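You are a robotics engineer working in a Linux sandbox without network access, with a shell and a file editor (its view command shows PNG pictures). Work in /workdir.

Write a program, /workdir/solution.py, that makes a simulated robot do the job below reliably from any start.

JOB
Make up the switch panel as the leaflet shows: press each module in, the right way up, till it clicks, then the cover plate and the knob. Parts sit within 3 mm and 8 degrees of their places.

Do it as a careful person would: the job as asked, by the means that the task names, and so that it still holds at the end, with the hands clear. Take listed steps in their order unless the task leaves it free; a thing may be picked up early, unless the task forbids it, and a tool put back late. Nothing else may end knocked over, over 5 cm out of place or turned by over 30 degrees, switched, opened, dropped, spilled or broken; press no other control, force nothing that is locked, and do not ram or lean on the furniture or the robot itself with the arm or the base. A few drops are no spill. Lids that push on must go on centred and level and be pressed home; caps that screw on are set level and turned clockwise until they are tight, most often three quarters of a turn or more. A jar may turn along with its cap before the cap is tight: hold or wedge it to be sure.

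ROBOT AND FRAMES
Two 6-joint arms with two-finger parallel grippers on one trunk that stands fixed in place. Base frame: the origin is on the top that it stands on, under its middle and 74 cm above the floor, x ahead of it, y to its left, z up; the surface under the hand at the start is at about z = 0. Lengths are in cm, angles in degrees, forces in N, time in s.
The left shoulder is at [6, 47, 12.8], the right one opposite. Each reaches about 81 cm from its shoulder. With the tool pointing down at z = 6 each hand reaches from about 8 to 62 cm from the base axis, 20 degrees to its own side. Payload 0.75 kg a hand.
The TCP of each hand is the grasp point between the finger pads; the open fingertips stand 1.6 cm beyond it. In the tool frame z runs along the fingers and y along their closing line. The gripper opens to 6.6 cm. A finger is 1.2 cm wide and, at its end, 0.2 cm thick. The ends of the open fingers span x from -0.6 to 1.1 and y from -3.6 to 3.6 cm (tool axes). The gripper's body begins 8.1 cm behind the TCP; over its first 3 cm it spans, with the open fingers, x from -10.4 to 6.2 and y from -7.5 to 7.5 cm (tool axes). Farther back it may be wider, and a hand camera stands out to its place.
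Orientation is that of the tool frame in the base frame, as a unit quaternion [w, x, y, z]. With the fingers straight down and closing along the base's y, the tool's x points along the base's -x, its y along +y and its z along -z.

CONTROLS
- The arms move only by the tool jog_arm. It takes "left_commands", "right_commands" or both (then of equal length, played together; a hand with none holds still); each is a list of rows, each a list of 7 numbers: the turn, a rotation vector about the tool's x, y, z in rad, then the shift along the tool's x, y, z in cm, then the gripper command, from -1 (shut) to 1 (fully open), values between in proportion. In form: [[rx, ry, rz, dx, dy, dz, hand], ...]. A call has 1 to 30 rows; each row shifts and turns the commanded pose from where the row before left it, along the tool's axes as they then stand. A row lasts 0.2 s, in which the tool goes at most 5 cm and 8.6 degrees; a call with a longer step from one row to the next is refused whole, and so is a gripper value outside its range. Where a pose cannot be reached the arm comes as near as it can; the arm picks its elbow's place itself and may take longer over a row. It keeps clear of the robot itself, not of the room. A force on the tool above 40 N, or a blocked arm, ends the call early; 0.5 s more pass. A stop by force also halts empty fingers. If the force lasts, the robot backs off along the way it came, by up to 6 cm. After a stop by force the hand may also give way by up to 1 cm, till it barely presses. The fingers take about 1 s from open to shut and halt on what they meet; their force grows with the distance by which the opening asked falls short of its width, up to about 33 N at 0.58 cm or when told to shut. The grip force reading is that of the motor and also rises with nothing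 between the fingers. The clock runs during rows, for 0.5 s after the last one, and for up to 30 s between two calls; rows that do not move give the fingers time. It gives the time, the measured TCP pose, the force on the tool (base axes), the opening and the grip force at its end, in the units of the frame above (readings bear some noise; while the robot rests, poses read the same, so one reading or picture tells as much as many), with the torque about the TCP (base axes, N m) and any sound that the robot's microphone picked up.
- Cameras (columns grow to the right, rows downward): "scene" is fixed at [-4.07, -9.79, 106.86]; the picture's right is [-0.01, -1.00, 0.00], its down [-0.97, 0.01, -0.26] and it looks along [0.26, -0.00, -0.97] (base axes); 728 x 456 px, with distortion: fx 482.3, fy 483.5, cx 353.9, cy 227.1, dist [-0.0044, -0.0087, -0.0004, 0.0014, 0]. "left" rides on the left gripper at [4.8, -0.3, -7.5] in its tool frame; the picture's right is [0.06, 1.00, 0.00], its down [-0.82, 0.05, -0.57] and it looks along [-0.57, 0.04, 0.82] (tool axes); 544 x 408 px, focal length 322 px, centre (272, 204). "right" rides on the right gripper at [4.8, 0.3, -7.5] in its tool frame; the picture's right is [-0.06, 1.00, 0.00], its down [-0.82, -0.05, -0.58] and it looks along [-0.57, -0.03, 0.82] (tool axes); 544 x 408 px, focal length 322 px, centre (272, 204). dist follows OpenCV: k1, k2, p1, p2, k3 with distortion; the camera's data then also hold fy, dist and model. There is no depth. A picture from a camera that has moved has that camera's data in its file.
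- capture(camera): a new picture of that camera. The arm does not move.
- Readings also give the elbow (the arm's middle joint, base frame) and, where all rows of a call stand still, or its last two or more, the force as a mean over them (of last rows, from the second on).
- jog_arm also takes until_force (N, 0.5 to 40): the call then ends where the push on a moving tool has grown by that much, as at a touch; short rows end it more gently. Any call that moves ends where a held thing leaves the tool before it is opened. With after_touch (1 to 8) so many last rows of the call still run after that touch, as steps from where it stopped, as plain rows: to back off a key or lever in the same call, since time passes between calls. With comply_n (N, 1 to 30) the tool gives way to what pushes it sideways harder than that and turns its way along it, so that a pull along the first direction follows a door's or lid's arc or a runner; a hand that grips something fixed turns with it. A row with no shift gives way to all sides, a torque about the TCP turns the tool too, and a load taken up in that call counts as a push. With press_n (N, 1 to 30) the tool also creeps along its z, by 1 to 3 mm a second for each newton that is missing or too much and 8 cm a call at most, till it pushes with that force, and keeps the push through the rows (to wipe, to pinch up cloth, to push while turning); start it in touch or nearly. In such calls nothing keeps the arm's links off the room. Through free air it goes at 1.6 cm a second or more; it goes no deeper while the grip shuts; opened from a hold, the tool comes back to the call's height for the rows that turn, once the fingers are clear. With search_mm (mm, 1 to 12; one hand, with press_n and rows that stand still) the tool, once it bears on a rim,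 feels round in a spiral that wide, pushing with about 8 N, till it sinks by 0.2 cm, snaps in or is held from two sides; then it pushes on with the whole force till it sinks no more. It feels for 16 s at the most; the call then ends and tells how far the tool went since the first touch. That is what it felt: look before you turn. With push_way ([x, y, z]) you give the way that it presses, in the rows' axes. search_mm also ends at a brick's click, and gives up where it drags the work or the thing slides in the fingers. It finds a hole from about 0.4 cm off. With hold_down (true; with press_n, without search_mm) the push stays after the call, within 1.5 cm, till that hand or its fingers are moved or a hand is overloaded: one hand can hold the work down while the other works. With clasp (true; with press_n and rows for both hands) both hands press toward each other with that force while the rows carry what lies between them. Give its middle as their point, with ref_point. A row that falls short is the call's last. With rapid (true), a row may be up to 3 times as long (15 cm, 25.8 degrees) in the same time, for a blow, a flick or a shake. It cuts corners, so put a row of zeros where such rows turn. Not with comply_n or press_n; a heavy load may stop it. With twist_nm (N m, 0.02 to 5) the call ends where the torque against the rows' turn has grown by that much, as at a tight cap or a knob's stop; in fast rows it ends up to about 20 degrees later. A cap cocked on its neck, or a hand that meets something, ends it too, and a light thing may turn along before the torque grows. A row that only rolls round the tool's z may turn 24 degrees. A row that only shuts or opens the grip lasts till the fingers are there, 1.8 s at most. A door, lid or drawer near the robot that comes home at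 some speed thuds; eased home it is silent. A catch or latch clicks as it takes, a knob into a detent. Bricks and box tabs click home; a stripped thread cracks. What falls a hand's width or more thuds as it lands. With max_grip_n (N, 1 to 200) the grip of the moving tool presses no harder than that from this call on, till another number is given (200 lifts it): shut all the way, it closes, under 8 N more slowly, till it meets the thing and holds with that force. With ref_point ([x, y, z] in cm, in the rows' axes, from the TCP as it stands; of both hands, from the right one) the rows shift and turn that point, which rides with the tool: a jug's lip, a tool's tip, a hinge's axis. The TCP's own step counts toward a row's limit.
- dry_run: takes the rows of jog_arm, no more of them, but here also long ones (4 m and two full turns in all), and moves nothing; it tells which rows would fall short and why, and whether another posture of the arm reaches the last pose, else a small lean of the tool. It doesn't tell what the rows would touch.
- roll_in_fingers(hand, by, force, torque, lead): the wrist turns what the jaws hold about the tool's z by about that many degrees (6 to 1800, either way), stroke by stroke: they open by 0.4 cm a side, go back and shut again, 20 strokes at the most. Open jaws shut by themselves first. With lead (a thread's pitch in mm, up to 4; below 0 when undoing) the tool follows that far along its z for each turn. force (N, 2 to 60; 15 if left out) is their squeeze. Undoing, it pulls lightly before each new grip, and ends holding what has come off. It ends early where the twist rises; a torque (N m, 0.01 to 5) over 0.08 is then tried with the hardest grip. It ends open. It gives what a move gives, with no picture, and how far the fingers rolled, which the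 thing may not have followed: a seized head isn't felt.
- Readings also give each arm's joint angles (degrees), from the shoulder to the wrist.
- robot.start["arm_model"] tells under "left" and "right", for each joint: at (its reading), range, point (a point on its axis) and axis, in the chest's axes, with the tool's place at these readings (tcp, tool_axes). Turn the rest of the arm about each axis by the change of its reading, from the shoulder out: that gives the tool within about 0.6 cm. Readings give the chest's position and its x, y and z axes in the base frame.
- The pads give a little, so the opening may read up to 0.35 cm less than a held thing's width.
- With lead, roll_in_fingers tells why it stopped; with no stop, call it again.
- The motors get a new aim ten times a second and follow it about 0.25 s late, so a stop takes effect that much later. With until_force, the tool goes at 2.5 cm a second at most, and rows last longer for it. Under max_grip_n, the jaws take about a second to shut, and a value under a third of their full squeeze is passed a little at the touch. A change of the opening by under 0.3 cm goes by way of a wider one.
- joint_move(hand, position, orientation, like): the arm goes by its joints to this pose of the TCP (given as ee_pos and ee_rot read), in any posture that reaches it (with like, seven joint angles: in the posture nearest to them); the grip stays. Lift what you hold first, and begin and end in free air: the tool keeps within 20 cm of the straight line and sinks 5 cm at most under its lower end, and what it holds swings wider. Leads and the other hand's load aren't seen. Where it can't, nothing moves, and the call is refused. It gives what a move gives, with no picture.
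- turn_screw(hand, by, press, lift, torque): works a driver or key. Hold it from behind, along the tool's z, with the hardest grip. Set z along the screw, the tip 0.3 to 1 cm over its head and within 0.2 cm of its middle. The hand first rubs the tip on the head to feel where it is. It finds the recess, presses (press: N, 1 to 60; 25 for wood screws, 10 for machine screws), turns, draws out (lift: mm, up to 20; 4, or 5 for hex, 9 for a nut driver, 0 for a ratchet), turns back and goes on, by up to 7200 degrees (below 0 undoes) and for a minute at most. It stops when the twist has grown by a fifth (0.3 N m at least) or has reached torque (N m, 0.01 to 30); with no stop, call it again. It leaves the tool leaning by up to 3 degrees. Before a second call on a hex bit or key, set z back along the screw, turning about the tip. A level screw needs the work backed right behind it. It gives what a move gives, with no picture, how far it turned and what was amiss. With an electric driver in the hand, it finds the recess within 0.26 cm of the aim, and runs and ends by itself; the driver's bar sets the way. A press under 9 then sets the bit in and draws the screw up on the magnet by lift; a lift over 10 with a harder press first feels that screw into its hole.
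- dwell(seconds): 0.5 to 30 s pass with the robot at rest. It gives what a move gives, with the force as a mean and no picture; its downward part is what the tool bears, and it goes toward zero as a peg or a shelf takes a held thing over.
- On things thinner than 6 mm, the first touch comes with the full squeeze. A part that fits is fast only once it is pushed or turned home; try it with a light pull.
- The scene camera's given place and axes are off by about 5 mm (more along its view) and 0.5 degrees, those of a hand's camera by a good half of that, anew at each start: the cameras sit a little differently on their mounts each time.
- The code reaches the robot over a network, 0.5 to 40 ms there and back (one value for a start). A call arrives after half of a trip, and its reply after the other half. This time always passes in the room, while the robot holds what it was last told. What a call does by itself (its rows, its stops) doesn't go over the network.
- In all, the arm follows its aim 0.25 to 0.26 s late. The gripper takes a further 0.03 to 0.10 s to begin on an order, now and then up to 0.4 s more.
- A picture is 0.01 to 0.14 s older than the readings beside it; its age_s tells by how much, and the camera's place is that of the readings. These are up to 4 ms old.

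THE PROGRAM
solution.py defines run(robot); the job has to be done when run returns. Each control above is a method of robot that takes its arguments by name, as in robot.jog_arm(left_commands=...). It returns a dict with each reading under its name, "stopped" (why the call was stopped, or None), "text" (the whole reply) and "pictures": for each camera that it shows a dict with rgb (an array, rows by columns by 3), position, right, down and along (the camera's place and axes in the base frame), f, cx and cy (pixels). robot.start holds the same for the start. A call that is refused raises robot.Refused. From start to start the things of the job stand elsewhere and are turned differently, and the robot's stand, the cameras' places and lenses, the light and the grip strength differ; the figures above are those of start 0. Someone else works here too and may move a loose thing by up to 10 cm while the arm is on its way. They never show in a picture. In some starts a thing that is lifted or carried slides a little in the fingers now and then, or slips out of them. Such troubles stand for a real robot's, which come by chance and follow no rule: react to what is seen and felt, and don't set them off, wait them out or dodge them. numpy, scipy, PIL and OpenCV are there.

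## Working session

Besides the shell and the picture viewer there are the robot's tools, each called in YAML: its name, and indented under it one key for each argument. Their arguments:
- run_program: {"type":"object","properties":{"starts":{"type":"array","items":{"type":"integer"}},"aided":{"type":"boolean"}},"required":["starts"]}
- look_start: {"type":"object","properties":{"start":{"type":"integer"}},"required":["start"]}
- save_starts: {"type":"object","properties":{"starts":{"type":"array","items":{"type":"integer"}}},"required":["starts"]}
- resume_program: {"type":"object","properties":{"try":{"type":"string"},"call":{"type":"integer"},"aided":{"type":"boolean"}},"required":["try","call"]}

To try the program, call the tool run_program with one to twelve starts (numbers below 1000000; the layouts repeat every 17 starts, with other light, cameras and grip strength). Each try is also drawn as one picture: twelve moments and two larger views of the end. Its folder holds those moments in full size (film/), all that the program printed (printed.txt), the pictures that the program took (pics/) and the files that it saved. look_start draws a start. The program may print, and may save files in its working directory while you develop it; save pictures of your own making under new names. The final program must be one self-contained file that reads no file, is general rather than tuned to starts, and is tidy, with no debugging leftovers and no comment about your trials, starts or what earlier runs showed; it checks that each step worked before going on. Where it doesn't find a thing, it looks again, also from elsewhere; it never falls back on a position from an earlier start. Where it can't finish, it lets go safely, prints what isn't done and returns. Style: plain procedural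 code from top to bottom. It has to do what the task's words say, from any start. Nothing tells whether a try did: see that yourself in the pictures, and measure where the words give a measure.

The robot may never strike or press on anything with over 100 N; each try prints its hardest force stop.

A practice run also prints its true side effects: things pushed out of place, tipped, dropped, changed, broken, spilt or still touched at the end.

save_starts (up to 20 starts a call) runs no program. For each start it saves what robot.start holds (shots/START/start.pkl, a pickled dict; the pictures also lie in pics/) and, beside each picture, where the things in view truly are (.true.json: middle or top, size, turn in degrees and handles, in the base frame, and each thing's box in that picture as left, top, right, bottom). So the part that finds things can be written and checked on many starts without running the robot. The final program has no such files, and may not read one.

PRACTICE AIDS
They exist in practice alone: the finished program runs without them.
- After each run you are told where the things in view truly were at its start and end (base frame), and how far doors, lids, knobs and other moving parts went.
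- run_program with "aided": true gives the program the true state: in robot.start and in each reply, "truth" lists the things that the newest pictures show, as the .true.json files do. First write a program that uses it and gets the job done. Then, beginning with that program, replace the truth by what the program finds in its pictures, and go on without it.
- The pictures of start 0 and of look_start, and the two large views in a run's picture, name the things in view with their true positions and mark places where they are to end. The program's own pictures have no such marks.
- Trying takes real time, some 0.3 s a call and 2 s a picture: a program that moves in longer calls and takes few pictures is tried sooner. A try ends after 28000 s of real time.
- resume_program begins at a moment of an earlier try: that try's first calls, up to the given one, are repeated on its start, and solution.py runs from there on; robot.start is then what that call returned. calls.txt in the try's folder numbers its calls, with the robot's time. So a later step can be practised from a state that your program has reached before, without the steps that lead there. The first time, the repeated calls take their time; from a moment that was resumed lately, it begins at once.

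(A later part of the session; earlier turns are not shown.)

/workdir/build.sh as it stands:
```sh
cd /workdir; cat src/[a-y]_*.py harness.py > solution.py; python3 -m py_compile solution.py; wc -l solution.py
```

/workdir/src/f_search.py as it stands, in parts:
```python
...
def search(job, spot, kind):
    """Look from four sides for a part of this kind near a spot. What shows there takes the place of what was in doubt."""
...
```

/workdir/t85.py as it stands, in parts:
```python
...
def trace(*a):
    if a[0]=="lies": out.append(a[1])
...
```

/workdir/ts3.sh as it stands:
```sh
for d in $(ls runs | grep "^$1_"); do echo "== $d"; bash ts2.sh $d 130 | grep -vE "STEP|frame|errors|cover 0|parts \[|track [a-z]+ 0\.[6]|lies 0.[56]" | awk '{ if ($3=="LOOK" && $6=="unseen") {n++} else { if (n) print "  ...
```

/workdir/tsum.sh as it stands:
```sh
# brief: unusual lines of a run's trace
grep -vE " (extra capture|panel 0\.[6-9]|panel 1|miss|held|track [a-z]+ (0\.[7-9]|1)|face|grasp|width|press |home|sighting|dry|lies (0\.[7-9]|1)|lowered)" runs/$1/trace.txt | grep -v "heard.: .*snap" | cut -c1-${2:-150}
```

run_program:
  starts: [334,335,336,337,339,348,1001,2002,30003,40004,500005,600006]
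  aided: false

```text
start 334: the program ran to its end; ended at 892 s after 533 calls; force stops 0; side effects: none; picture: runs/041_start334/film.png
truly, at the start (base frame, cm): plain rocker module middle [12.9, 21.2, 1.7], turned -103.0 degrees; plain rocker module middle [23.1, -13.7, 1.7], turned 125.0 degrees; plain rocker module middle [35.2, 40.4, 1.7], turned -174.0 degrees; plain rocker module middle [47.1, 31.2, 1.7], turned 112.0 degrees; red-lit rocker module middle [7.9, -4.7, 1.8], turned 11.0 degrees; blank module middle [24.9, 33.0, 1.5], turned -60.0 degrees; fan regulator module middle [41.7, 23.8, 2.1], turned -78.0 degrees; black charger module middle [20.7, 22.8, 1.5], turned -73.0 degrees; amber lamp module middle [9.5, -26.2, 1.7], turned -94.0 degrees; red-lit rocker module middle [11.7, 27.4, 1.8], turned 66.0 degrees; socket module middle [33.7, 20.3, 1.5], turned -168.0 degrees; red-lit rocker module middle [23.7, -34.6, 1.8], turned 37.0 degrees; socket module middle [45.8, 40.6, 1.5], turned -79.0 degrees; grey regulator knob middle [23.1, 39.4, 0.8], turned 154.0 degrees; white cover plate middle [36.6, -18.8, 2.0], turned -93.0 degrees; beech plate rest middle [36.6, -18.8, 0.8], turned -93.0 degrees
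truly, at the end (base frame, cm): plain rocker module middle [31.2, 12.9, 4.8], turned -90.0 degrees; plain rocker module middle [31.2, 6.1, 4.8], turned -90.0 degrees; plain rocker module middle [31.2, 10.6, 4.7], turned -90.0 degrees; plain rocker module middle [31.1, 8.4, 4.7], turned -90.0 degrees; red-lit rocker module middle [23.9, 8.4, 4.8], turned -90.0 degrees; blank module middle [31.2, 1.6, 4.5], turned -90.0 degrees; fan regulator module middle [31.1, -1.7, 5.1], turned -90.0 degrees; black charger module middle [23.9, 12.9, 4.5], turned -90.0 degrees; amber lamp module middle [23.9, 10.6, 4.7], turned -90.0 degrees; red-lit rocker module middle [31.2, 3.9, 4.8], turned -90.0 degrees; socket module middle [23.9, -1.8, 4.5], turned -90.0 degrees; red-lit rocker module middle [23.9, 1.6, 4.8], turned -90.0 degrees; socket module middle [23.8, 5.0, 4.5], turned -90.0 degrees; grey regulator knob middle [31.1, -1.7, 6.9], turned 9.0 degrees; white cover plate middle [27.5, 5.0, 5.6], turned -90.0 degrees; beech plate rest middle [36.6, -18.8, 0.8], turned -93.0 degrees
wall 697 cpu 44 sim 892 calls 533

start 335: the program ran to its end; ended at 878 s after 661 calls; force stops 0; side effects: none; picture: runs/041_start335/film.png
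truly, at the start (base frame, cm): plain rocker module middle [19.5, 23.7, 1.7], turned -26.0 degrees; plain rocker module middle [6.5, -15.4, 1.7], turned -51.0 degrees; plain rocker module middle [20.4, 39.9, 1.7], turned -81.0 degrees; plain rocker module middle [32.6, 27.6, 1.7], turned -113.0 degrees; red-lit rocker module middle [3.2, -8.9, 1.8], turned -48.0 degrees; blank module middle [3.8, 30.3, 1.5], turned -13.0 degrees; fan regulator module middle [32.7, 8.9, 2.1], turned -18.0 degrees; black charger module middle [21.6, 31.7, 1.5], turned -81.0 degrees; amber lamp module middle [7.9, -31.5, 1.7], turned 10.0 degrees; red-lit rocker module middle [11.9, 23.9, 1.8], turned 64.0 degrees; socket module middle [32.8, 18.5, 1.5], turned -124.0 degrees; red-lit rocker module middle [-3.6, -33.7, 1.8], turned 54.0 degrees; socket module middle [28.2, 33.4, 1.5], turned -178.0 degrees; grey regulator knob middle [29.6, 39.9, 0.8], turned -26.0 degrees; white cover plate middle [25.1, -21.4, 2.0], turned -71.0 degrees; beech plate rest middle [25.1, -21.4, 0.8], turned -71.0 degrees
truly, at the end (base frame, cm): plain rocker module middle [21.2, 12.9, 4.8], turned -90.0 degrees; plain rocker module middle [21.2, 10.7, 4.8], turned -90.0 degrees; plain rocker module middle [21.2, 6.1, 4.8], turned -90.0 degrees; plain rocker module middle [21.2, 8.4, 4.8], turned -90.0 degrees; red-lit rocker module middle [13.9, 8.4, 4.8], turned -90.0 degrees; blank module middle [21.2, 1.6, 4.5], turned -90.0 degrees; fan regulator module middle [21.1, -1.7, 5.1], turned -90.0 degrees; black charger module middle [13.9, 12.9, 4.5], turned -90.0 degrees; amber lamp module middle [13.9, 10.6, 4.7], turned -90.0 degrees; red-lit rocker module middle [21.2, 3.9, 4.8], turned -90.0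 degrees; socket module middle [13.8, -1.7, 4.5], turned -90.0 degrees; red-lit rocker module middle [13.8, 1.6, 4.8], turned -90.0 degrees; socket module middle [13.9, 5.0, 4.5], turned -90.0 degrees; grey regulator knob middle [21.1, -1.7, 6.9], turned 36.0 degrees; white cover plate middle [17.5, 5.0, 5.6], turned -90.0 degrees; beech plate rest middle [25.1, -21.4, 0.8], turned -71.0 degrees
wall 714 cpu 48 sim 878 calls 661

start 336: the program ran to its end; ended at 1074 s after 621 calls; force stops 0; side effects: none; picture: runs/041_start336/film.png
truly, at the start (base frame, cm): plain rocker module middle [5.0, 10.7, 1.7], turned 73.0 degrees; plain rocker module middle [5.2, -13.5, 1.7], turned 63.0 degrees; plain rocker module middle [23.9, 32.3, 1.7], turned 52.0 degrees; plain rocker module middle [36.0, 25.1, 1.7], turned -121.0 degrees; red-lit rocker module middle [22.8, -23.4, 1.8], turned 64.0 degrees; blank module middle [14.9, 26.7, 1.5], turned -159.0 degrees; fan regulator module middle [35.9, 11.0, 2.1], turned -87.0 degrees; black charger module middle [23.8, 24.9, 1.5], turned 31.0 degrees; amber lamp module middle [0.7, -29.4, 1.7], turned 92.0 degrees; red-lit rocker module middle [13.4, 16.6, 1.8], turned 54.0 degrees; socket module middle [21.7, 15.6, 1.5], turned 166.0 degrees; red-lit rocker module middle [21.8, -33.8, 1.8], turned -56.0 degrees; socket module middle [41.4, 34.3, 1.5], turned 121.0 degrees; grey regulator knob middle [-0.2, 27.6, 0.8], turned -167.0 degrees; white cover plate middle [38.8, -32.2, 2.0], turned -88.0 degrees; beech plate rest middle [38.8, -32.2, 0.8], turned -88.0 degrees
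truly, at the end (base frame, cm): plain rocker module middle [26.2, -1.6, 4.8], turned -90.0 degrees; plain rocker module middle [26.2, 0.6, 4.7], turned -90.0 degrees; plain rocker module middle [26.2, 2.9, 4.7], turned -90.0 degrees; plain rocker module middle [26.2, -3.9, 4.8], turned -90.0 degrees; red-lit rocker module middle [18.9, -8.4, 4.8], turned -90.0 degrees; blank module middle [26.2, -8.4, 4.5], turned -90.0 degrees; fan regulator module middle [26.1, -11.8, 5.1], turned -90.0 degrees; black charger module middle [18.9, 2.9, 4.5], turned -90.0 degrees; amber lamp module middle [18.9, 0.6, 4.8], turned 90.0 degrees; red-lit rocker module middle [18.9, -1.7, 4.9], turned -90.0 degrees; socket module middle [18.8, -5.0, 4.5], turned -90.0 degrees; red-lit rocker module middle [26.2, -6.1, 4.8], turned -90.0 degrees; socket module middle [18.9, -11.7, 4.5], turned -90.0 degrees; grey regulator knob middle [26.1, -11.8, 6.9], turned -73.0 degrees; white cover plate middle [22.5, -5.0, 5.6], turned 90.0 degrees; beech plate rest middle [38.8, -32.2, 0.8], turned -88.0 degrees
wall 819 cpu 48 sim 1074 calls 621

start 337: the program ran to its end; ended at 898 s after 542 calls; force stops 0; side effects: none; picture: runs/041_start337/film.png
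truly, at the start (base frame, cm): plain rocker module middle [0.8, 14.1, 1.7], turned 57.0 degrees; plain rocker module middle [26.0, -12.0, 1.7], turned -11.0 degrees; plain rocker module middle [31.7, 40.6, 1.7], turned 96.0 degrees; plain rocker module middle [50.8, 25.5, 1.7], turned -83.0 degrees; red-lit rocker module middle [12.1, -3.0, 1.8], turned -83.0 degrees; blank module middle [7.4, 21.7, 1.5], turned 110.0 degrees; fan regulator module middle [46.8, 16.6, 2.1], turned -93.0 degrees; black charger module middle [29.4, 32.2, 1.5], turned -66.0 degrees; amber lamp module middle [12.6, -14.6, 1.7], turned 118.0 degrees; red-lit rocker module middle [20.4, 26.1, 1.8], turned -177.0 degrees; socket module middle [30.7, 22.8, 1.5], turned -105.0 degrees; red-lit rocker module middle [22.2, -30.3, 1.8], turned -123.0 degrees; socket module middle [46.8, 37.4, 1.5], turned 51.0 degrees; grey regulator knob middle [19.7, 34.7, 0.8], turned 167.0 degrees; white cover plate middle [38.3, -20.2, 2.0], turned -95.0 degrees; beech plate rest middle [38.3, -20.2, 0.8], turned -95.0 degrees
truly, at the end (base frame, cm): plain rocker module middle [31.2, 10.6, 4.7], turned -90.0 degrees; plain rocker module middle [31.2, 6.1, 4.7], turned -90.0 degrees; plain rocker module middle [31.2, 12.9, 4.7], turned -90.0 degrees; plain rocker module middle [31.2, 8.4, 4.7], turned -90.0 degrees; red-lit rocker module middle [23.9, 8.4, 4.8], turned -90.0 degrees; blank module middle [31.2, 1.6, 4.6], turned 90.0 degrees; fan regulator module middle [31.1, -1.8, 5.1], turned -90.0 degrees; black charger module middle [23.9, 12.9, 4.6], turned -90.0 degrees; amber lamp module middle [23.9, 10.6, 4.7], turned 90.0 degrees; red-lit rocker module middle [31.2, 3.9, 4.8], turned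 -90.0 degrees; socket module middle [23.8, -1.7, 4.5], turned -91.0 degrees; red-lit rocker module middle [23.9, 1.6, 4.8], turned -90.0 degrees; socket module middle [23.8, 5.0, 4.5], turned -90.0 degrees; grey regulator knob middle [31.2, -1.8, 6.9], turned 132.0 degrees; white cover plate middle [27.5, 5.0, 5.6], turned -90.0 degrees; beech plate rest middle [38.3, -20.2, 0.8], turned -95.0 degrees
wall 708 cpu 46 sim 898 calls 542

start 339: the program ran to its end; ended at 1336 s after 996 calls; force stops 0; side effects: none; picture: runs/041_start339/film.png
truly, at the start (base frame, cm): plain rocker module middle [6.2, 9.2, 1.7], turned 44.0 degrees; plain rocker module middle [21.8, -33.3, 1.7], turned 126.0 degrees; plain rocker module middle [16.7, 22.5, 1.7], turned -57.0 degrees; plain rocker module middle [41.4, 10.1, 1.7], turned -121.0 degrees; red-lit rocker module middle [8.0, -18.5, 1.8], turned 23.0 degrees; blank module middle [23.0, 31.3, 1.5], turned 62.0 degrees; fan regulator module middle [42.6, -6.2, 2.1], turned -76.0 degrees; black charger module middle [42.7, 20.6, 1.5], turned 14.0 degrees; amber lamp module middle [5.4, -33.3, 1.7], turned 67.0 degrees; red-lit rocker module middle [27.3, 21.3, 1.8], turned 16.0 degrees; socket module middle [26.8, 12.1, 1.5], turned 8.0 degrees; red-lit rocker module middle [20.6, -45.4, 1.8], turned 63.0 degrees; socket module middle [33.9, 32.5, 1.5], turned 78.0 degrees; grey regulator knob middle [11.7, 34.3, 0.8], turned 39.0 degrees; white cover plate middle [37.9, -33.9, 2.0], turned -101.0 degrees; leaflet middle [62.3, -2.8, 13.3], turned -90.0 degrees
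truly, at the end (base frame, cm): plain rocker module middle [31.2, -3.9, 4.8], turned -90.0 degrees; plain rocker module middle [31.2, -1.6, 4.8], turned -90.0 degrees; plain rocker module middle [31.2, 2.9, 4.7], turned -90.0 degrees; plain rocker module middle [31.2, 0.6, 4.7], turned -90.0 degrees; red-lit rocker module middle [31.2, -6.1, 4.8], turned -90.0 degrees; blank module middle [31.2, -8.4, 4.5], turned 90.0 degrees; fan regulator module middle [31.1, -11.8, 5.1], turned -90.0 degrees; black charger module middle [23.9, 2.9, 4.5], turned -90.0 degrees; amber lamp module middle [23.9, 0.6, 4.7], turned -90.0 degrees; red-lit rocker module middle [23.9, -1.6, 4.8], turned -90.0 degrees; socket module middle [23.9, -5.0, 4.5], turned -90.0 degrees; red-lit rocker module middle [23.9, -8.4, 4.8], turned -90.0 degrees; socket module middle [23.8, -11.8, 4.5], turned -90.0 degrees; grey regulator knob middle [31.1, -11.7, 6.9], turned -119.0 degrees; white cover plate middle [27.5, -5.0, 5.6], turned -90.0 degrees; beech plate rest middle [37.8, -33.9, 0.8], turned -101.0 degrees
wall 954 cpu 53 sim 1336 calls 996

start 348: the program ran to its end; ended at 1014 s after 742 calls; force stops 0; side effects: none; picture: runs/041_start348/film.png
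truly, at the start (base frame, cm): plain rocker module middle [22.0, 8.0, 1.7], turned 176.0 degrees; plain rocker module middle [7.0, -34.8, 1.7], turned -11.0 degrees; plain rocker module middle [15.0, 24.2, 1.7], turned -119.0 degrees; plain rocker module middle [36.6, 17.5, 1.7], turned 84.0 degrees; red-lit rocker module middle [2.5, -20.8, 1.8], turned 90.0 degrees; blank module middle [22.8, 19.4, 1.5], turned -87.0 degrees; fan regulator module middle [39.0, 9.0, 2.1], turned -63.0 degrees; black charger module middle [29.3, 11.6, 1.5], turned 172.0 degrees; amber lamp module middle [12.8, -29.4, 1.7], turned -116.0 degrees; red-lit rocker module middle [3.3, 11.4, 1.8], turned 65.0 degrees; socket module middle [37.7, -1.3, 1.5], turned -174.0 degrees; red-lit rocker module middle [-4.0, -37.4, 1.8], turned -179.0 degrees; socket module middle [35.3, 24.9, 1.5], turned 171.0 degrees; grey regulator knob middle [8.8, 17.4, 0.8], turned -133.0 degrees; white cover plate middle [29.2, -35.7, 2.0], turned -87.0 degrees; beech plate rest middle [29.2, -35.7, 0.8], turned -87.0 degrees
truly, at the end (base frame, cm): plain rocker module middle [26.2, -4.4, 4.7], turned -90.0 degrees; plain rocker module middle [26.2, -8.9, 4.7], turned -90.0 degrees; plain rocker module middle [26.2, -2.1, 4.7], turned -90.0 degrees; plain rocker module middle [26.2, -6.6, 4.8], turned -90.0 degrees; red-lit rocker module middle [18.9, -6.6, 4.8], turned -90.0 degrees; blank module middle [26.2, -13.4, 4.5], turned -90.0 degrees; fan regulator module middle [26.1, -16.8, 5.1], turned -90.0 degrees; black charger module middle [18.9, -2.1, 4.5], turned -90.0 degrees; amber lamp module middle [18.9, -4.4, 4.7], turned -90.0 degrees; red-lit rocker module middle [26.2, -11.1, 4.8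], turned -90.0 degrees; socket module middle [18.8, -10.0, 4.5], turned -90.0 degrees; red-lit rocker module middle [18.9, -13.4, 4.8], turned -90.0 degrees; socket module middle [18.9, -16.7, 4.5], turned -90.0 degrees; grey regulator knob middle [26.1, -16.8, 6.9], turned 139.0 degrees; white cover plate middle [22.5, -10.0, 5.6], turned 90.0 degrees; beech plate rest middle [29.2, -35.7, 0.8], turned -87.0 degrees
wall 796 cpu 48 sim 1014 calls 742

start 1001: the program ran to its end; ended at 916 s after 779 calls; force stops 0; side effects: none; picture: runs/041_start1001/film.png
truly, at the start (base frame, cm): plain rocker module middle [12.2, 21.7, 1.7], turned -60.0 degrees; plain rocker module middle [9.8, -20.3, 1.7], turned -20.0 degrees; plain rocker module middle [27.7, 43.3, 1.7], turned 76.0 degrees; plain rocker module middle [28.3, 35.8, 1.7], turned -106.0 degrees; red-lit rocker module middle [23.7, -10.5, 1.8], turned -38.0 degrees; blank module middle [23.8, 29.6, 1.5], turned -66.0 degrees; fan regulator module middle [40.5, 23.3, 2.1], turned -27.0 degrees; black charger module middle [31.6, 31.0, 1.5], turned -89.0 degrees; amber lamp module middle [20.7, -19.9, 1.7], turned 159.0 degrees; red-lit rocker module middle [24.8, 24.1, 1.8], turned 59.0 degrees; socket module middle [32.9, 23.6, 1.5], turned -128.0 degrees; red-lit rocker module middle [18.6, -38.4, 1.8], turned 119.0 degrees; socket module middle [47.1, 32.9, 1.5], turned 130.0 degrees; grey regulator knob middle [9.6, 35.8, 0.8], turned 5.0 degrees; white cover plate middle [35.8, -27.6, 2.0], turned -87.0 degrees; beech plate rest middle [35.8, -27.6, 0.8], turned -87.0 degrees
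truly, at the end (base frame, cm): plain rocker module middle [31.2, 12.9, 4.8], turned -90.0 degrees; plain rocker module middle [31.2, 6.1, 4.8], turned -90.0 degrees; plain rocker module middle [31.2, 8.4, 4.8], turned -90.0 degrees; plain rocker module middle [31.2, 10.6, 4.7], turned -90.0 degrees; red-lit rocker module middle [23.9, 8.4, 4.8], turned -90.0 degrees; blank module middle [31.2, 1.6, 4.5], turned -90.0 degrees; fan regulator module middle [31.1, -1.8, 5.1], turned -90.0 degrees; black charger module middle [23.9, 12.9, 4.5], turned -90.0 degrees; amber lamp module middle [23.9, 10.6, 4.8], turned -90.0 degrees; red-lit rocker module middle [31.2, 3.9, 4.8], turned -90.0 degrees; socket module middle [23.8, 5.0, 4.5], turned -90.0 degrees; red-lit rocker module middle [23.9, 1.6, 4.8], turned -90.0 degrees; socket module middle [23.9, -1.7, 4.5], turned -90.0 degrees; grey regulator knob middle [31.2, -1.8, 6.9], turned 119.0 degrees; white cover plate middle [27.5, 5.0, 5.6], turned -90.0 degrees; beech plate rest middle [35.8, -27.5, 0.8], turned -87.0 degrees
wall 769 cpu 48 sim 916 calls 779

start 2002: the program ran to its end; ended at 964 s after 568 calls; force stops 0; side effects: none; picture: runs/041_start2002/film.png
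truly, at the start (base frame, cm): plain rocker module middle [5.0, 10.7, 1.7], turned 73.0 degrees; plain rocker module middle [5.2, -13.5, 1.7], turned 63.0 degrees; plain rocker module middle [23.9, 32.3, 1.7], turned 52.0 degrees; plain rocker module middle [36.0, 25.1, 1.7], turned -121.0 degrees; red-lit rocker module middle [22.8, -23.4, 1.8], turned 64.0 degrees; blank module middle [14.9, 26.7, 1.5], turned -159.0 degrees; fan regulator module middle [35.9, 11.0, 2.1], turned -87.0 degrees; black charger module middle [23.8, 24.9, 1.5], turned 31.0 degrees; amber lamp module middle [0.7, -29.4, 1.7], turned 92.0 degrees; red-lit rocker module middle [13.4, 16.6, 1.8], turned 54.0 degrees; socket module middle [21.7, 15.6, 1.5], turned 166.0 degrees; red-lit rocker module middle [21.8, -33.8, 1.8], turned -56.0 degrees; socket module middle [41.4, 34.3, 1.5], turned 121.0 degrees; white cover plate middle [38.8, -32.2, 2.0], turned -88.0 degrees; beech plate rest middle [38.8, -32.2, 0.8], turned -88.0 degrees; leaflet middle [53.7, 6.1, 13.3], turned -83.0 degrees
truly, at the end (base frame, cm): plain rocker module middle [26.2, -1.6, 4.8], turned -90.0 degrees; plain rocker module middle [26.2, 0.6, 4.8], turned -90.0 degrees; plain rocker module middle [26.2, 2.9, 4.7], turned -90.0 degrees; plain rocker module middle [26.2, -3.9, 4.8], turned -90.0 degrees; red-lit rocker module middle [18.9, -8.4, 4.8], turned -90.0 degrees; blank module middle [26.2, -8.4, 4.5], turned -90.0 degrees; fan regulator module middle [26.1, -11.8, 5.1], turned -90.0 degrees; black charger module middle [18.9, 2.9, 4.5], turned -90.0 degrees; amber lamp module middle [18.9, 0.6, 4.7], turned 90.0 degrees; red-lit rocker module middle [18.8, -1.7, 4.8], turned -90.0 degrees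; socket module middle [18.8, -5.0, 4.5], turned -90.0 degrees; red-lit rocker module middle [26.1, -6.1, 4.9], turned -90.0 degrees; socket module middle [18.9, -11.7, 4.5], turned -90.0 degrees; grey regulator knob middle [26.1, -11.8, 6.9], turned -70.0 degrees; white cover plate middle [22.5, -5.0, 5.6], turned 90.0 degrees; beech plate rest middle [38.8, -32.2, 0.8], turned -88.0 degrees
wall 768 cpu 48 sim 964 calls 568

start 30003: the program ran to its end; ended at 951 s after 815 calls; force stops 0; side effects: none; picture: runs/041_start30003/film.png
truly, at the start (base frame, cm): plain rocker module middle [12.2, 21.7, 1.7], turned -60.0 degrees; plain rocker module middle [9.8, -20.3, 1.7], turned -20.0 degrees; plain rocker module middle [27.7, 43.3, 1.7], turned 76.0 degrees; plain rocker module middle [28.3, 35.8, 1.7], turned -106.0 degrees; red-lit rocker module middle [23.7, -10.5, 1.8], turned -38.0 degrees; blank module middle [23.8, 29.6, 1.5], turned -66.0 degrees; fan regulator module middle [40.5, 23.3, 2.1], turned -27.0 degrees; black charger module middle [31.6, 31.0, 1.5], turned -89.0 degrees; amber lamp module middle [20.7, -19.9, 1.7], turned 159.0 degrees; red-lit rocker module middle [24.8, 24.1, 1.8], turned 59.0 degrees; socket module middle [32.9, 23.6, 1.5], turned -128.0 degrees; red-lit rocker module middle [18.6, -38.4, 1.8], turned 119.0 degrees; socket module middle [47.1, 32.9, 1.5], turned 130.0 degrees; grey regulator knob middle [9.6, 35.8, 0.8], turned 5.0 degrees; white cover plate middle [35.8, -27.6, 2.0], turned -87.0 degrees; beech plate rest middle [35.8, -27.6, 0.8], turned -87.0 degrees
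truly, at the end (base frame, cm): plain rocker module middle [31.2, 8.4, 4.8], turned -90.0 degrees; plain rocker module middle [31.2, 6.1, 4.8], turned -90.0 degrees; plain rocker module middle [31.2, 12.9, 4.8], turned -90.0 degrees; plain rocker module middle [31.2, 10.6, 4.7], turned -90.0 degrees; red-lit rocker module middle [23.9, 8.4, 4.8], turned -90.0 degrees; blank module middle [31.2, 1.6, 4.5], turned -90.0 degrees; fan regulator module middle [31.1, -1.7, 5.1], turned -90.0 degrees; black charger module middle [23.9, 12.9, 4.5], turned -90.0 degrees; amber lamp module middle [23.9, 10.6, 4.7], turned -90.0 degrees; red-lit rocker module middle [31.2, 3.9, 4.8], turned -90.0 degrees; socket module middle [23.8, 5.0, 4.5], turned -90.0 degrees; red-lit rocker module middle [23.9, 1.6, 4.8], turned -90.0 degrees; socket module middle [23.9, -1.7, 4.5], turned -90.0 degrees; grey regulator knob middle [31.1, -1.7, 6.9], turned -96.0 degrees; white cover plate middle [27.5, 5.0, 5.6], turned -90.0 degrees; beech plate rest middle [35.8, -27.6, 0.8], turned -87.0 degrees
wall 795 cpu 48 sim 951 calls 815

start 40004: the program ran to its end; ended at 1041 s after 633 calls; force stops 0; side effects: none; picture: runs/041_start40004/film.png
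truly, at the start (base frame, cm): plain rocker module middle [11.7, 18.4, 1.7], turned 100.0 degrees; plain rocker module middle [14.6, -16.4, 1.7], turned 141.0 degrees; plain rocker module middle [32.0, 43.6, 1.7], turned -99.0 degrees; plain rocker module middle [40.0, 30.2, 1.7], turned -90.0 degrees; red-lit rocker module middle [12.6, -4.6, 1.8], turned 33.0 degrees; blank module middle [24.0, 37.0, 1.5], turned 117.0 degrees; fan regulator module middle [43.7, 22.0, 2.1], turned -87.0 degrees; black charger module middle [29.9, 30.4, 1.5], turned -96.0 degrees; amber lamp module middle [16.5, -24.9, 1.7], turned -40.0 degrees; red-lit rocker module middle [17.2, 25.0, 1.8], turned -159.0 degrees; socket module middle [36.5, 23.1, 1.5], turned -87.0 degrees; red-lit rocker module middle [15.5, -31.8, 1.8], turned 44.0 degrees; socket module middle [41.1, 39.6, 1.5], turned -136.0 degrees; grey regulator knob middle [17.6, 32.3, 0.8], turned -48.0 degrees; white cover plate middle [35.1, -25.9, 2.0], turned -100.0 degrees; beech plate rest middle [35.1, -25.9, 0.8], turned -100.0 degrees
truly, at the end (base frame, cm): plain rocker module middle [31.2, 8.4, 4.7], turned -90.0 degrees; plain rocker module middle [31.2, 6.1, 4.7], turned -90.0 degrees; plain rocker module middle [31.2, 10.6, 4.7], turned -90.0 degrees; plain rocker module middle [31.2, 12.9, 4.7], turned -90.0 degrees; red-lit rocker module middle [23.9, 8.4, 4.8], turned -90.0 degrees; blank module middle [31.2, 1.6, 4.5], turned 90.0 degrees; fan regulator module middle [31.1, -1.7, 5.1], turned -90.0 degrees; black charger module middle [23.9, 12.9, 4.5], turned -90.0 degrees; amber lamp module middle [23.9, 10.6, 4.7], turned -90.0 degrees; red-lit rocker module middle [31.2, 3.9, 4.8], turned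 -90.0 degrees; socket module middle [23.8, 5.0, 4.5], turned -90.0 degrees; red-lit rocker module middle [23.9, 1.6, 4.8], turned -90.0 degrees; socket module middle [23.8, -1.7, 4.5], turned -90.0 degrees; grey regulator knob middle [31.1, -1.7, 6.9], turned 8.0 degrees; white cover plate middle [27.5, 5.0, 5.6], turned -90.0 degrees; beech plate rest middle [35.1, -25.9, 0.8], turned -100.0 degrees
wall 778 cpu 51 sim 1042 calls 633

start 500005: the program ran to its end; ended at 1016 s after 812 calls; force stops 0; side effects: none; picture: runs/041_start500005/film.png
truly, at the start (base frame, cm): plain rocker module middle [23.6, 8.8, 1.7], turned -90.0 degrees; plain rocker module middle [16.1, -32.9, 1.7], turned -180.0 degrees; plain rocker module middle [36.9, 31.0, 1.7], turned -165.0 degrees; plain rocker module middle [43.6, 20.3, 1.7], turned -51.0 degrees; red-lit rocker module middle [9.7, -20.4, 1.8], turned 165.0 degrees; blank module middle [23.3, 22.6, 1.5], turned 127.0 degrees; fan regulator module middle [45.0, 1.0, 2.1], turned 88.0 degrees; black charger module middle [33.4, 23.2, 1.5], turned -29.0 degrees; amber lamp module middle [10.5, -32.6, 1.7], turned 9.0 degrees; red-lit rocker module middle [10.1, 9.3, 1.8], turned -94.0 degrees; socket module middle [30.3, 12.9, 1.5], turned -73.0 degrees; red-lit rocker module middle [38.8, -50.3, 1.8], turned 134.0 degrees; socket module middle [44.1, 13.0, 1.5], turned 119.0 degrees; grey regulator knob middle [20.6, 34.3, 0.8], turned 5.0 degrees; white cover plate middle [38.7, -27.8, 2.0], turned -83.0 degrees; leaflet middle [60.5, -3.1, 13.3], turned -86.0 degrees
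truly, at the end (base frame, cm): plain rocker module middle [31.2, 2.9, 4.7], turned -90.0 degrees; plain rocker module middle [31.2, -3.9, 4.7], turned -90.0 degrees; plain rocker module middle [31.2, 0.6, 4.7], turned -90.0 degrees; plain rocker module middle [31.2, -1.6, 4.7], turned -90.0 degrees; red-lit rocker module middle [31.2, -6.1, 4.8], turned -90.0 degrees; blank module middle [31.2, -8.4, 4.5], turned 90.0 degrees; fan regulator module middle [31.1, -11.8, 5.1], turned -90.0 degrees; black charger module middle [23.9, 2.9, 4.5], turned -90.0 degrees; amber lamp module middle [23.9, 0.6, 4.7], turned -90.0 degrees; red-lit rocker module middle [23.9, -8.4, 4.8], turned -90.0 degrees; socket module middle [23.8, -5.0, 4.5], turned -90.0 degrees; red-lit rocker module middle [23.9, -1.6, 4.8], turned -90.0 degrees; socket module middle [23.9, -11.7, 4.5], turned -90.0 degrees; grey regulator knob middle [31.1, -11.8, 6.9], turned 174.0 degrees; white cover plate middle [27.5, -5.0, 5.6], turned 90.0 degrees; beech plate rest middle [38.7, -27.8, 0.8], turned -83.0 degrees
wall 822 cpu 49 sim 1016 calls 812

start 600006: the program ran to its end; ended at 1277 s after 1147 calls; force stops 0; side effects: none; picture: runs/041_start600006/film.png
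truly, at the start (base frame, cm): plain rocker module middle [22.0, 8.0, 1.7], turned 176.0 degrees; plain rocker module middle [7.0, -34.8, 1.7], turned -11.0 degrees; plain rocker module middle [15.0, 24.2, 1.7], turned -119.0 degrees; plain rocker module middle [36.6, 17.5, 1.7], turned 84.0 degrees; red-lit rocker module middle [2.5, -20.8, 1.8], turned 90.0 degrees; blank module middle [22.8, 19.4, 1.5], turned -87.0 degrees; fan regulator module middle [39.0, 9.0, 2.1], turned -63.0 degrees; black charger module middle [29.3, 11.6, 1.5], turned 172.0 degrees; amber lamp module middle [12.8, -29.4, 1.7], turned -116.0 degrees; red-lit rocker module middle [3.3, 11.4, 1.8], turned 65.0 degrees; socket module middle [37.7, -1.3, 1.5], turned -174.0 degrees; red-lit rocker module middle [-4.0, -37.4, 1.8], turned -179.0 degrees; socket module middle [35.3, 24.9, 1.5], turned 171.0 degrees; grey regulator knob middle [8.8, 17.4, 0.8], turned -133.0 degrees; white cover plate middle [29.2, -35.7, 2.0], turned -87.0 degrees; beech plate rest middle [29.2, -35.7, 0.8], turned -87.0 degrees
truly, at the end (base frame, cm): plain rocker module middle [26.2, -4.4, 4.7], turned -90.0 degrees; plain rocker module middle [26.2, -8.9, 4.7], turned -90.0 degrees; plain rocker module middle [26.2, -2.1, 4.7], turned -90.0 degrees; plain rocker module middle [26.2, -6.6, 4.7], turned -90.0 degrees; red-lit rocker module middle [18.9, -6.6, 4.8], turned -90.0 degrees; blank module middle [26.2, -13.4, 4.5], turned -90.0 degrees; fan regulator module middle [26.1, -16.8, 5.1], turned -90.0 degrees; black charger module middle [18.9, -2.1, 4.5], turned -90.0 degrees; amber lamp module middle [18.9, -4.4, 4.7], turned -90.0 degrees; red-lit rocker module middle [26.2, -11.1, 4.8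], turned -90.0 degrees; socket module middle [18.8, -10.0, 4.5], turned -90.0 degrees; red-lit rocker module middle [18.9, -13.4, 4.8], turned -90.0 degrees; socket module middle [18.9, -16.7, 4.5], turned -89.0 degrees; grey regulator knob middle [26.1, -16.8, 6.9], turned 131.0 degrees; white cover plate middle [22.5, -10.0, 5.6], turned 90.0 degrees; beech plate rest middle [29.2, -35.7, 0.8], turned -87.0 degrees
wall 947 cpu 58 sim 1276 calls 1147
```

```bash
cd /workdir; cp tidy_040.py solution.py; bash ts3.sh 041 22 | cut -c1-170; cat ts2.sh
```

```text
== 041_start1001
 302  406.4 track regulator 0.06 [-1.36 -1.18  2.22  0.21 -0.47  0.2 ]
 302  406.4 LOOK FURTHER regulator survey 0
 561  678.2 track red 0.53 [-0.07  0.15 -0.36  0.05  0.   -0.07]
== 041_start2002
 460  788.3 SLID 0.51 0.95 [ 0.21  8.36  0.16  0.03 -0.    0.1 ]
 544  923.2 SLID 0.47 0.82 [ 0.03 -2.18 -0.02  0.28  0.   -0.33]
== 041_start30003
 636  676.6 SLID 0.55 0.65 [ 0.31 -1.75  0.02 -0.07 -0.01  0.08]
== 041_start334
  46  114.9 track plain 0.00 [ 2.17  1.31 -5.07 -0.37  0.55 -0.14]
 317  543.0 SLID 0.37 0.87 [-0.19 -3.89 -0.29  0.01  0.    0.08]
== 041_start335
== 041_start336
== 041_start337
 267  471.3 track regulator 0.00 [ 1.66 -1.4   5.31  0.43  0.4  -0.15]
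 267  471.3 LOOK FURTHER regulator survey 0
== 041_start339
 739  950.6 extra jog_arm {'heard': 'pop'}
== 041_start348
 175  284.1 SLID 0.57 0.71 [ 0.15 -8.25 -0.2   0.03  0.01  0.03]
 325  503.3 track regulator 0.04 [ 2.5  -0.38  4.42  0.14  0.68 -0.16]
== 041_start40004
 420  706.3 extra jog_arm {'heard': 'pop'}
 442  745.5 panel 0.57 [-0.01  0.38 -0.21  0.05  0.03 -0.04]
== 041_start500005
 228  281.4 SLID 0.66 0.89 [ 0.11 -0.38  0.45 -0.07  0.01  0.27]
== 041_start600006
 255  262.7 LOOK FURTHER plain survey 0
 372  274.6 LOOK FURTHER plain look_at [ -3.44 -37.89   1.71]
 413  307.9 SLID 0.49 0.63 [  0.49 -15.04  -0.13   0.02  -0.     0.07]
 974 1005.4 extra jog_arm {'heard': 'pop'}
# trace digest: runs of LOOK FURTHER are collapsed
bash tsum.sh $1 ${2:-140} | grep -vE " plan [a-z]+ [0-9.]+ [a-z]+ " | awk '{ if ($3=="LOOK" && ($6=="look_at"||$6=="search")) {k=$5" "$6; if (k!=last) print; else n++; last=k; l=$0} else { if (n) print "     ... " n " more, last " substr(l,1,70); n=0; last=""; print } } END { if (n) print "     ... " n " more, last " substr(l,1,70) }'
```

```bash
cd /workdir; for d in runs/041_*; do echo $d snaps $(grep -o "snap" $d/trace.txt | wc -l) pops $(grep -o "pop" $d/trace.txt | wc -l) other $(grep "heard" $d/trace.txt | grep -v "snap\|pop" | wc -l); done; for s in 339 40004 600006; do echo == $s; grep -n -B9 -A3 "pop" runs/041_start$s/trace.txt | cut -c1-170; grep -A400 "pop" runs/041_start$s/trace.txt | grep "STEP\|snap" | cut -c1-100; done
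```

```text
runs/041_start1001 snaps 15 pops 0 other 0
runs/041_start2002 snaps 15 pops 0 other 0
runs/041_start30003 snaps 15 pops 0 other 0
runs/041_start334 snaps 15 pops 0 other 0
runs/041_start335 snaps 15 pops 0 other 0
runs/041_start336 snaps 15 pops 0 other 0
runs/041_start337 snaps 15 pops 0 other 0
runs/041_start339 snaps 17 pops 2 other 0
runs/041_start348 snaps 15 pops 0 other 0
runs/041_start40004 snaps 16 pops 1 other 0
runs/041_start500005 snaps 15 pops 0 other 0
runs/041_start600006 snaps 16 pops 1 other 0
== 339
576- 671  850.0 miss [-0.45 -0.09  0.52 -0.02  0.06  0.09]
577- 674  854.0 held 0.98 0.98 [ 0.01  0.03 -0.04  0.   -0.   -0.01]
578- 674  854.0 panel 0.77 [-0.07  0.32  0.02  0.07  0.    0.04]
579- 674  854.0 miss [ 0.23 -0.35 -0.03 -0.02  0.03  0.1 ]
580- 676  856.4 held 1.00 1.00 [ 0.    0.04 -0.05  0.   -0.   -0.01]
581- 676  856.4 panel 0.74 [ 0.15  0.5   0.71  0.09  0.07 -0.01]
582- 676  856.4 lowered [-0.1   0.02  1.24 -0.09  0.01  1.24] [ 0.8   0.49 -0.68]
583- 680  861.8 panel 0.95 [ 0.04 -0.03  0.02  0.1   0.    0.13]
584- 680  861.8 lies 1.00 [-0.09 -0.11 -0.42 -0.04 -0.03 -0.1 ]
585: 684  868.6 extra jog_arm {'heard': 'snap, pop'}
586- 684  868.6 press 8 [-0.02  0.06 -0.07]
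587- 688  872.4 panel 0.93 [ 0.04 -0.02  0.05  0.11 -0.02  0.13]
588- 688  872.4 lies 0.94 [-0.02  0.2  -0.51 -0.01 -0.06 -0.21]
--
591- 702  893.8 press 12 [ 0.04  0.17 -0.08]
592- 703  895.7 press 18 [ 0.04  0.18 -0.08]
593- 711  907.7 press 12 [-0.09  0.05 -0.16]
594- 712  909.6 press 18 [-0.09  0.05 -0.17]
595- 720  921.4 press 12 [-0.    0.02 -0.13]
596- 721  923.3 press 18 [-0.01  0.02 -0.15]
597- 729  935.1 press 12 [-0.03  0.02 -0.18]
598- 730  937.0 press 18 [-0.03  0.02 -0.19]
599- 738  948.7 press 12 [ 0.01  0.08 -0.04]
600: 739  950.6 extra jog_arm {'heard': 'pop'}
601- 739  950.6 press 18 [ 0.02  0.08 -0.04]
602- 747  962.6 press 12 [-0.07  0.02 -0.01]
603- 748  964.5 press 18 [-0.08  0.02 -0.02]
 684  868.6 extra jog_arm {'heard': 'snap, pop'}
 801 1046.3 extra jog_arm {'heard': 'snap'}
 808 1056.3 extra jog_arm {'heard': 'snap'}
 936 1253.0 STEP knob
 991 1327.7 extra jog_arm {'heard': 'snap'}
== 40004
340- 408  686.1 miss [-0.2   0.41  0.16  0.   -0.04  0.11]
341- 410  689.3 held 0.74 0.76 [-0.02  0.1  -0.06 -0.01 -0.   -0.  ]
342- 410  689.3 panel 0.91 [ 0.27 -0.19  0.03  0.01  0.01  0.04]
343- 410  689.3 lowered [ 0.07 -0.07  1.47  0.01 -0.01  1.47] [-0.98 -1.01  0.05]
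344- 414  695.7 panel 0.90 [ 0.03  0.24 -0.14  0.03  0.02  0.07]
345- 414  695.7 home 0.40 [-0.07 -0.03  0.89  0.07 -0.01  0.03]
346- 414  695.7 lies 1.00 [-8.44 -0.61  0.03  0.04 -0.06  1.35]
347- 418  702.4 press 8 [ 0.01  0.08 -0.45]
348- 419  704.3 press 14 [-0.1   0.03 -0.84]
349: 420  706.3 extra jog_arm {'heard': 'pop'}
350- 420  706.3 press 20 [-0.05  0.1  -0.95]
351- 421  708.2 press 26 [-0.12  0.06 -1.12]
352- 422  710.2 extra jog_arm {'heard': 'snap'}
 422  710.2 extra jog_arm {'heard': 'snap'}
 427  716.2 STEP socket
 450  757.5 extra jog_arm {'heard': 'snap'}
 549  911.5 extra jog_arm {'heard': 'snap'}
 569  942.6 STEP cover
 593  984.8 extra jog_arm {'heard': 'snap'}
 597  988.7 STEP knob
 628 1032.0 extra jog_arm {'heard': 'snap'}
== 600006
833- 968  997.2 held 0.94 0.96 [-0.21 -0.05 -0.05  0.01  0.01  0.01]
834- 968  997.2 panel 0.88 [-0.04  0.24  0.09  0.04  0.03  0.03]
835- 968  997.2 miss [-1.7   0.55 -0.4  -0.08 -0.27  4.94]
836- 971 1001.6 held 0.99 1.00 [-0.2  -0.01 -0.06  0.01  0.01  0.01]
837- 971 1001.6 panel 0.79 [-0.18  0.28 -0.    0.04  0.02  0.04]
838- 971 1001.6 miss [ 0.06 -0.33  0.04  0.06  0.04 -0.03]
839- 973 1003.8 held 1.00 1.00 [-0.23 -0.01 -0.09  0.01  0.01  0.01]
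840- 973 1003.8 panel 0.84 [-0.05  0.17  0.03  0.07  0.03 -0.01]
841- 973 1003.8 lowered [ 0.14 -0.12  1.17  0.13 -0.11  1.17] [-0.55 -0.62  0.03]
842: 974 1005.4 extra jog_arm {'heard': 'pop'}
843- 977 1009.0 panel 0.83 [-0.24 -0.05 -0.14  0.02  0.02  0.08]
844- 977 1009.0 lies 1.00 [-0.05 -0.14  0.41 -0.02 -0.02 -0.02]
845- 981 1015.9 extra jog_arm {'heard': 'snap'}
 981 1015.9 extra jog_arm {'heard': 'snap'}
1083 1175.2 extra jog_arm {'heard': 'snap'}
1109 1213.9 STEP knob
1142 1268.8 extra jog_arm {'heard': 'snap'}
```

```bash
cd /workdir; for d in $(grep -l "pop" runs/03[0-9]_*/trace.txt runs/04*/trace.txt); do echo "== $d"; python3 - "$d" <<'E'
import sys,re
L=open(sys.argv[1]).read().split('\n')
step=''; out=[]; first=[]
for i,l in enumerate(L):
    if ' STEP ' in l: step=l.split()[-1]
    if 'heard' in l:
        nxt=L[i+1].split(None,2)[2] if len(L[i+1].split())>2 else ''
        h=re.search(r"'heard': '([^']*)'",l).group(1)
        f=nxt.split()[1] if nxt.startswith('press') else nxt[:8]
        out.append(f"{step[:4]}:{h}@{f}")
print(' '.join(out))
E
done
```

```text
== runs/030_start63/trace.txt
plai:snap@20 plai:snap@20 plai:snap@26 plai:snap@14 red:snap@26 blan:snap@14 regu:snap@8 char:snap@14 ambe:snap@20 red:snap@20 sock:snap@8 red:pop@14 red:snap@20 sock:snap@8 sock:snap@12 cove:snap@8 knob:snap@8
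== runs/030_start66/trace.txt
plai:snap@20 plai:snap@14 plai:snap@14 plai:snap@30 red:snap@26 blan:snap@20 regu:snap@8 char:snap@14 ambe:snap@26 red:snap@20 sock:snap@8 red:pop@26 red:snap@30 sock:snap@8 sock:snap@12 cove:snap@8 knob:snap@8
== runs/032_start100/trace.txt
plai:snap@14 plai:snap@20 plai:snap@26 plai:snap@20 red:snap@26 blan:snap@20 regu:snap@8 char:snap@14 ambe:snap@30 red:snap@20 sock:snap@8 red:pop, snap@26 sock:snap@8 sock:snap@12
== runs/032_start106/trace.txt
plai:snap@26 plai:snap@30 plai:snap@26 plai:snap@30 red:snap@20 blan:snap@26 regu:snap@8 char:snap@20 ambe:snap@20 red:snap@20 sock:snap@8 red:snap@20 sock:snap@8 cove:pop@panel 0. cove:snap@8 cove:snap@12 knob:snap@8
== runs/032_start107/trace.txt
plai:snap@20 plai:snap@26 plai:snap@30 plai:snap@20 red:snap@26 blan:snap@20 regu:snap@8 char:snap@20 ambe:snap@26 red:snap@20 sock:snap@8 red:snap@14 sock:snap@8 cove:pop@panel 0. cove:snap@8 cove:snap@12 knob:snap@8
== runs/037_start100/trace.txt
plai:snap@20 plai:snap@14 plai:snap@26 plai:snap@20 red:snap@20 blan:snap@14 regu:snap@8 char:snap@14 ambe:snap@26 red:snap@20 sock:snap@8 red:snap@20 sock:snap@8 cove:pop@panel 0. cove:snap@8 cove:snap@12 knob:snap@8
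== runs/037_start259/trace.txt
plai:snap@26 plai:snap@14 plai:snap@20 plai:snap@20 red:snap@20 blan:snap@20 regu:snap@8 char:snap@20 ambe:snap@14 red:snap@14 sock:snap@8 red:snap@26 sock:snap@8 cove:pop@panel 0. cove:snap@8 cove:snap@12 knob:snap@8
== runs/038_start306/trace.txt
plai:snap@20 plai:snap@20 plai:snap@20 plai:snap@20 red:snap@26 blan:snap@20 regu:snap@8 char:snap@14 ambe:snap@20 red:snap@20 sock:snap@8 red:snap@20 sock:snap@8 cove:pop@panel 0. cove:snap@8 cove:snap@12 knob:snap@8
== runs/039_start310/trace.txt
plai:snap@20 plai:snap@20 plai:snap@20 plai:snap@20 red:snap@20 blan:snap@20 regu:snap@8 char:snap@20 ambe:snap@14 red:snap@20 sock:snap@8 red:pop, snap@26 sock:snap@8 sock:snap@12 cove:snap@8 knob:snap@8
== runs/039_start314/trace.txt
plai:snap@20 plai:snap@20 plai:snap@20 plai:snap@20 red:snap@26 blan:snap@20 regu:snap@8 char:snap@20 ambe:snap@20 red:snap@26 sock:snap@8 red:snap@14 sock:snap@8 cove:pop@panel 0. cove:snap@8 cove:snap@12 knob:snap@8
== runs/041_start339/trace.txt
plai:snap@20 plai:snap@20 plai:snap@14 plai:snap@30 red:snap@20 blan:snap@20 regu:snap@8 char:snap@20 ambe:snap@26 red:snap@26 sock:snap@8 red:snap@20 sock:snap@8 cove:snap, pop@8 cove:pop@18 cove:snap@12 cove:snap@12 knob:snap@8
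== runs/041_start40004/trace.txt
plai:snap@20 plai:snap@20 plai:snap@20 plai:snap@20 red:snap@20 blan:snap@20 regu:snap@8 char:snap@20 ambe:snap@20 red:snap@14 sock:snap@8 red:pop@20 red:snap@30 sock:snap@8 sock:snap@12 cove:snap@8 knob:snap@8
== runs/041_start600006/trace.txt
plai:snap@14 plai:snap@14 plai:snap@20 plai:snap@26 red:snap@20 blan:snap@14 regu:snap@8 char:snap@20 ambe:snap@20 red:snap@20 sock:snap@8 red:snap@14 sock:snap@8 cove:pop@panel 0. cove:snap@8 cove:snap@12 knob:snap@8
```

```bash
cd /workdir; python3 - <<'E'
import glob,re,collections
C=collections.Counter(); F=collections.Counter()
for f in sorted(glob.glob('runs/03[789]_*/trace.txt')+glob.glob('runs/041_*/trace.txt')):
    L=open(f).read().split('\n'); step=None; n=0; ns=0
    def flush():
        if step: C[step,n]+=1
        if step and n>1: print(f,step,n)
    for i,l in enumerate(L):
        if ' STEP ' in l: flush(); step=l.split()[-1]; n=0
        if re.search(r' press 8 ',l): n+=1
        if 'snap' in l and 'press' in L[i+1]: F[L[i+1].split()[3]]+=1
    flush()
print(sorted(C.items())); print(F)
E
```

```text
runs/037_start202/trace.txt plain 2
runs/037_start203/trace.txt blank 2
runs/038_start228/trace.txt plain 2
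runs/038_start304/trace.txt plain 2
runs/038_start306/trace.txt red 2
runs/039_start316/trace.txt cover 4
[(('amber', 1), 48), (('blank', 1), 47), (('blank', 2), 1), (('charger', 1), 48), (('cover', 0), 3), (('cover', 1), 43), (('cover', 4), 1), (('knob', 1), 47), (('plain', 0), 1), (('plain', 1), 189), (('plain', 2), 3), (('red', 1), 143), (('red', 2), 1), (('regulator', 1), 48), (('socket', 1), 96)]
Counter({'20': 272, '8': 234, '14': 94, '26': 79, '30': 33, '12': 9, '4': 1})
```

```bash
cd /workdir; bash build.sh
```

```text
2168 solution.py
```

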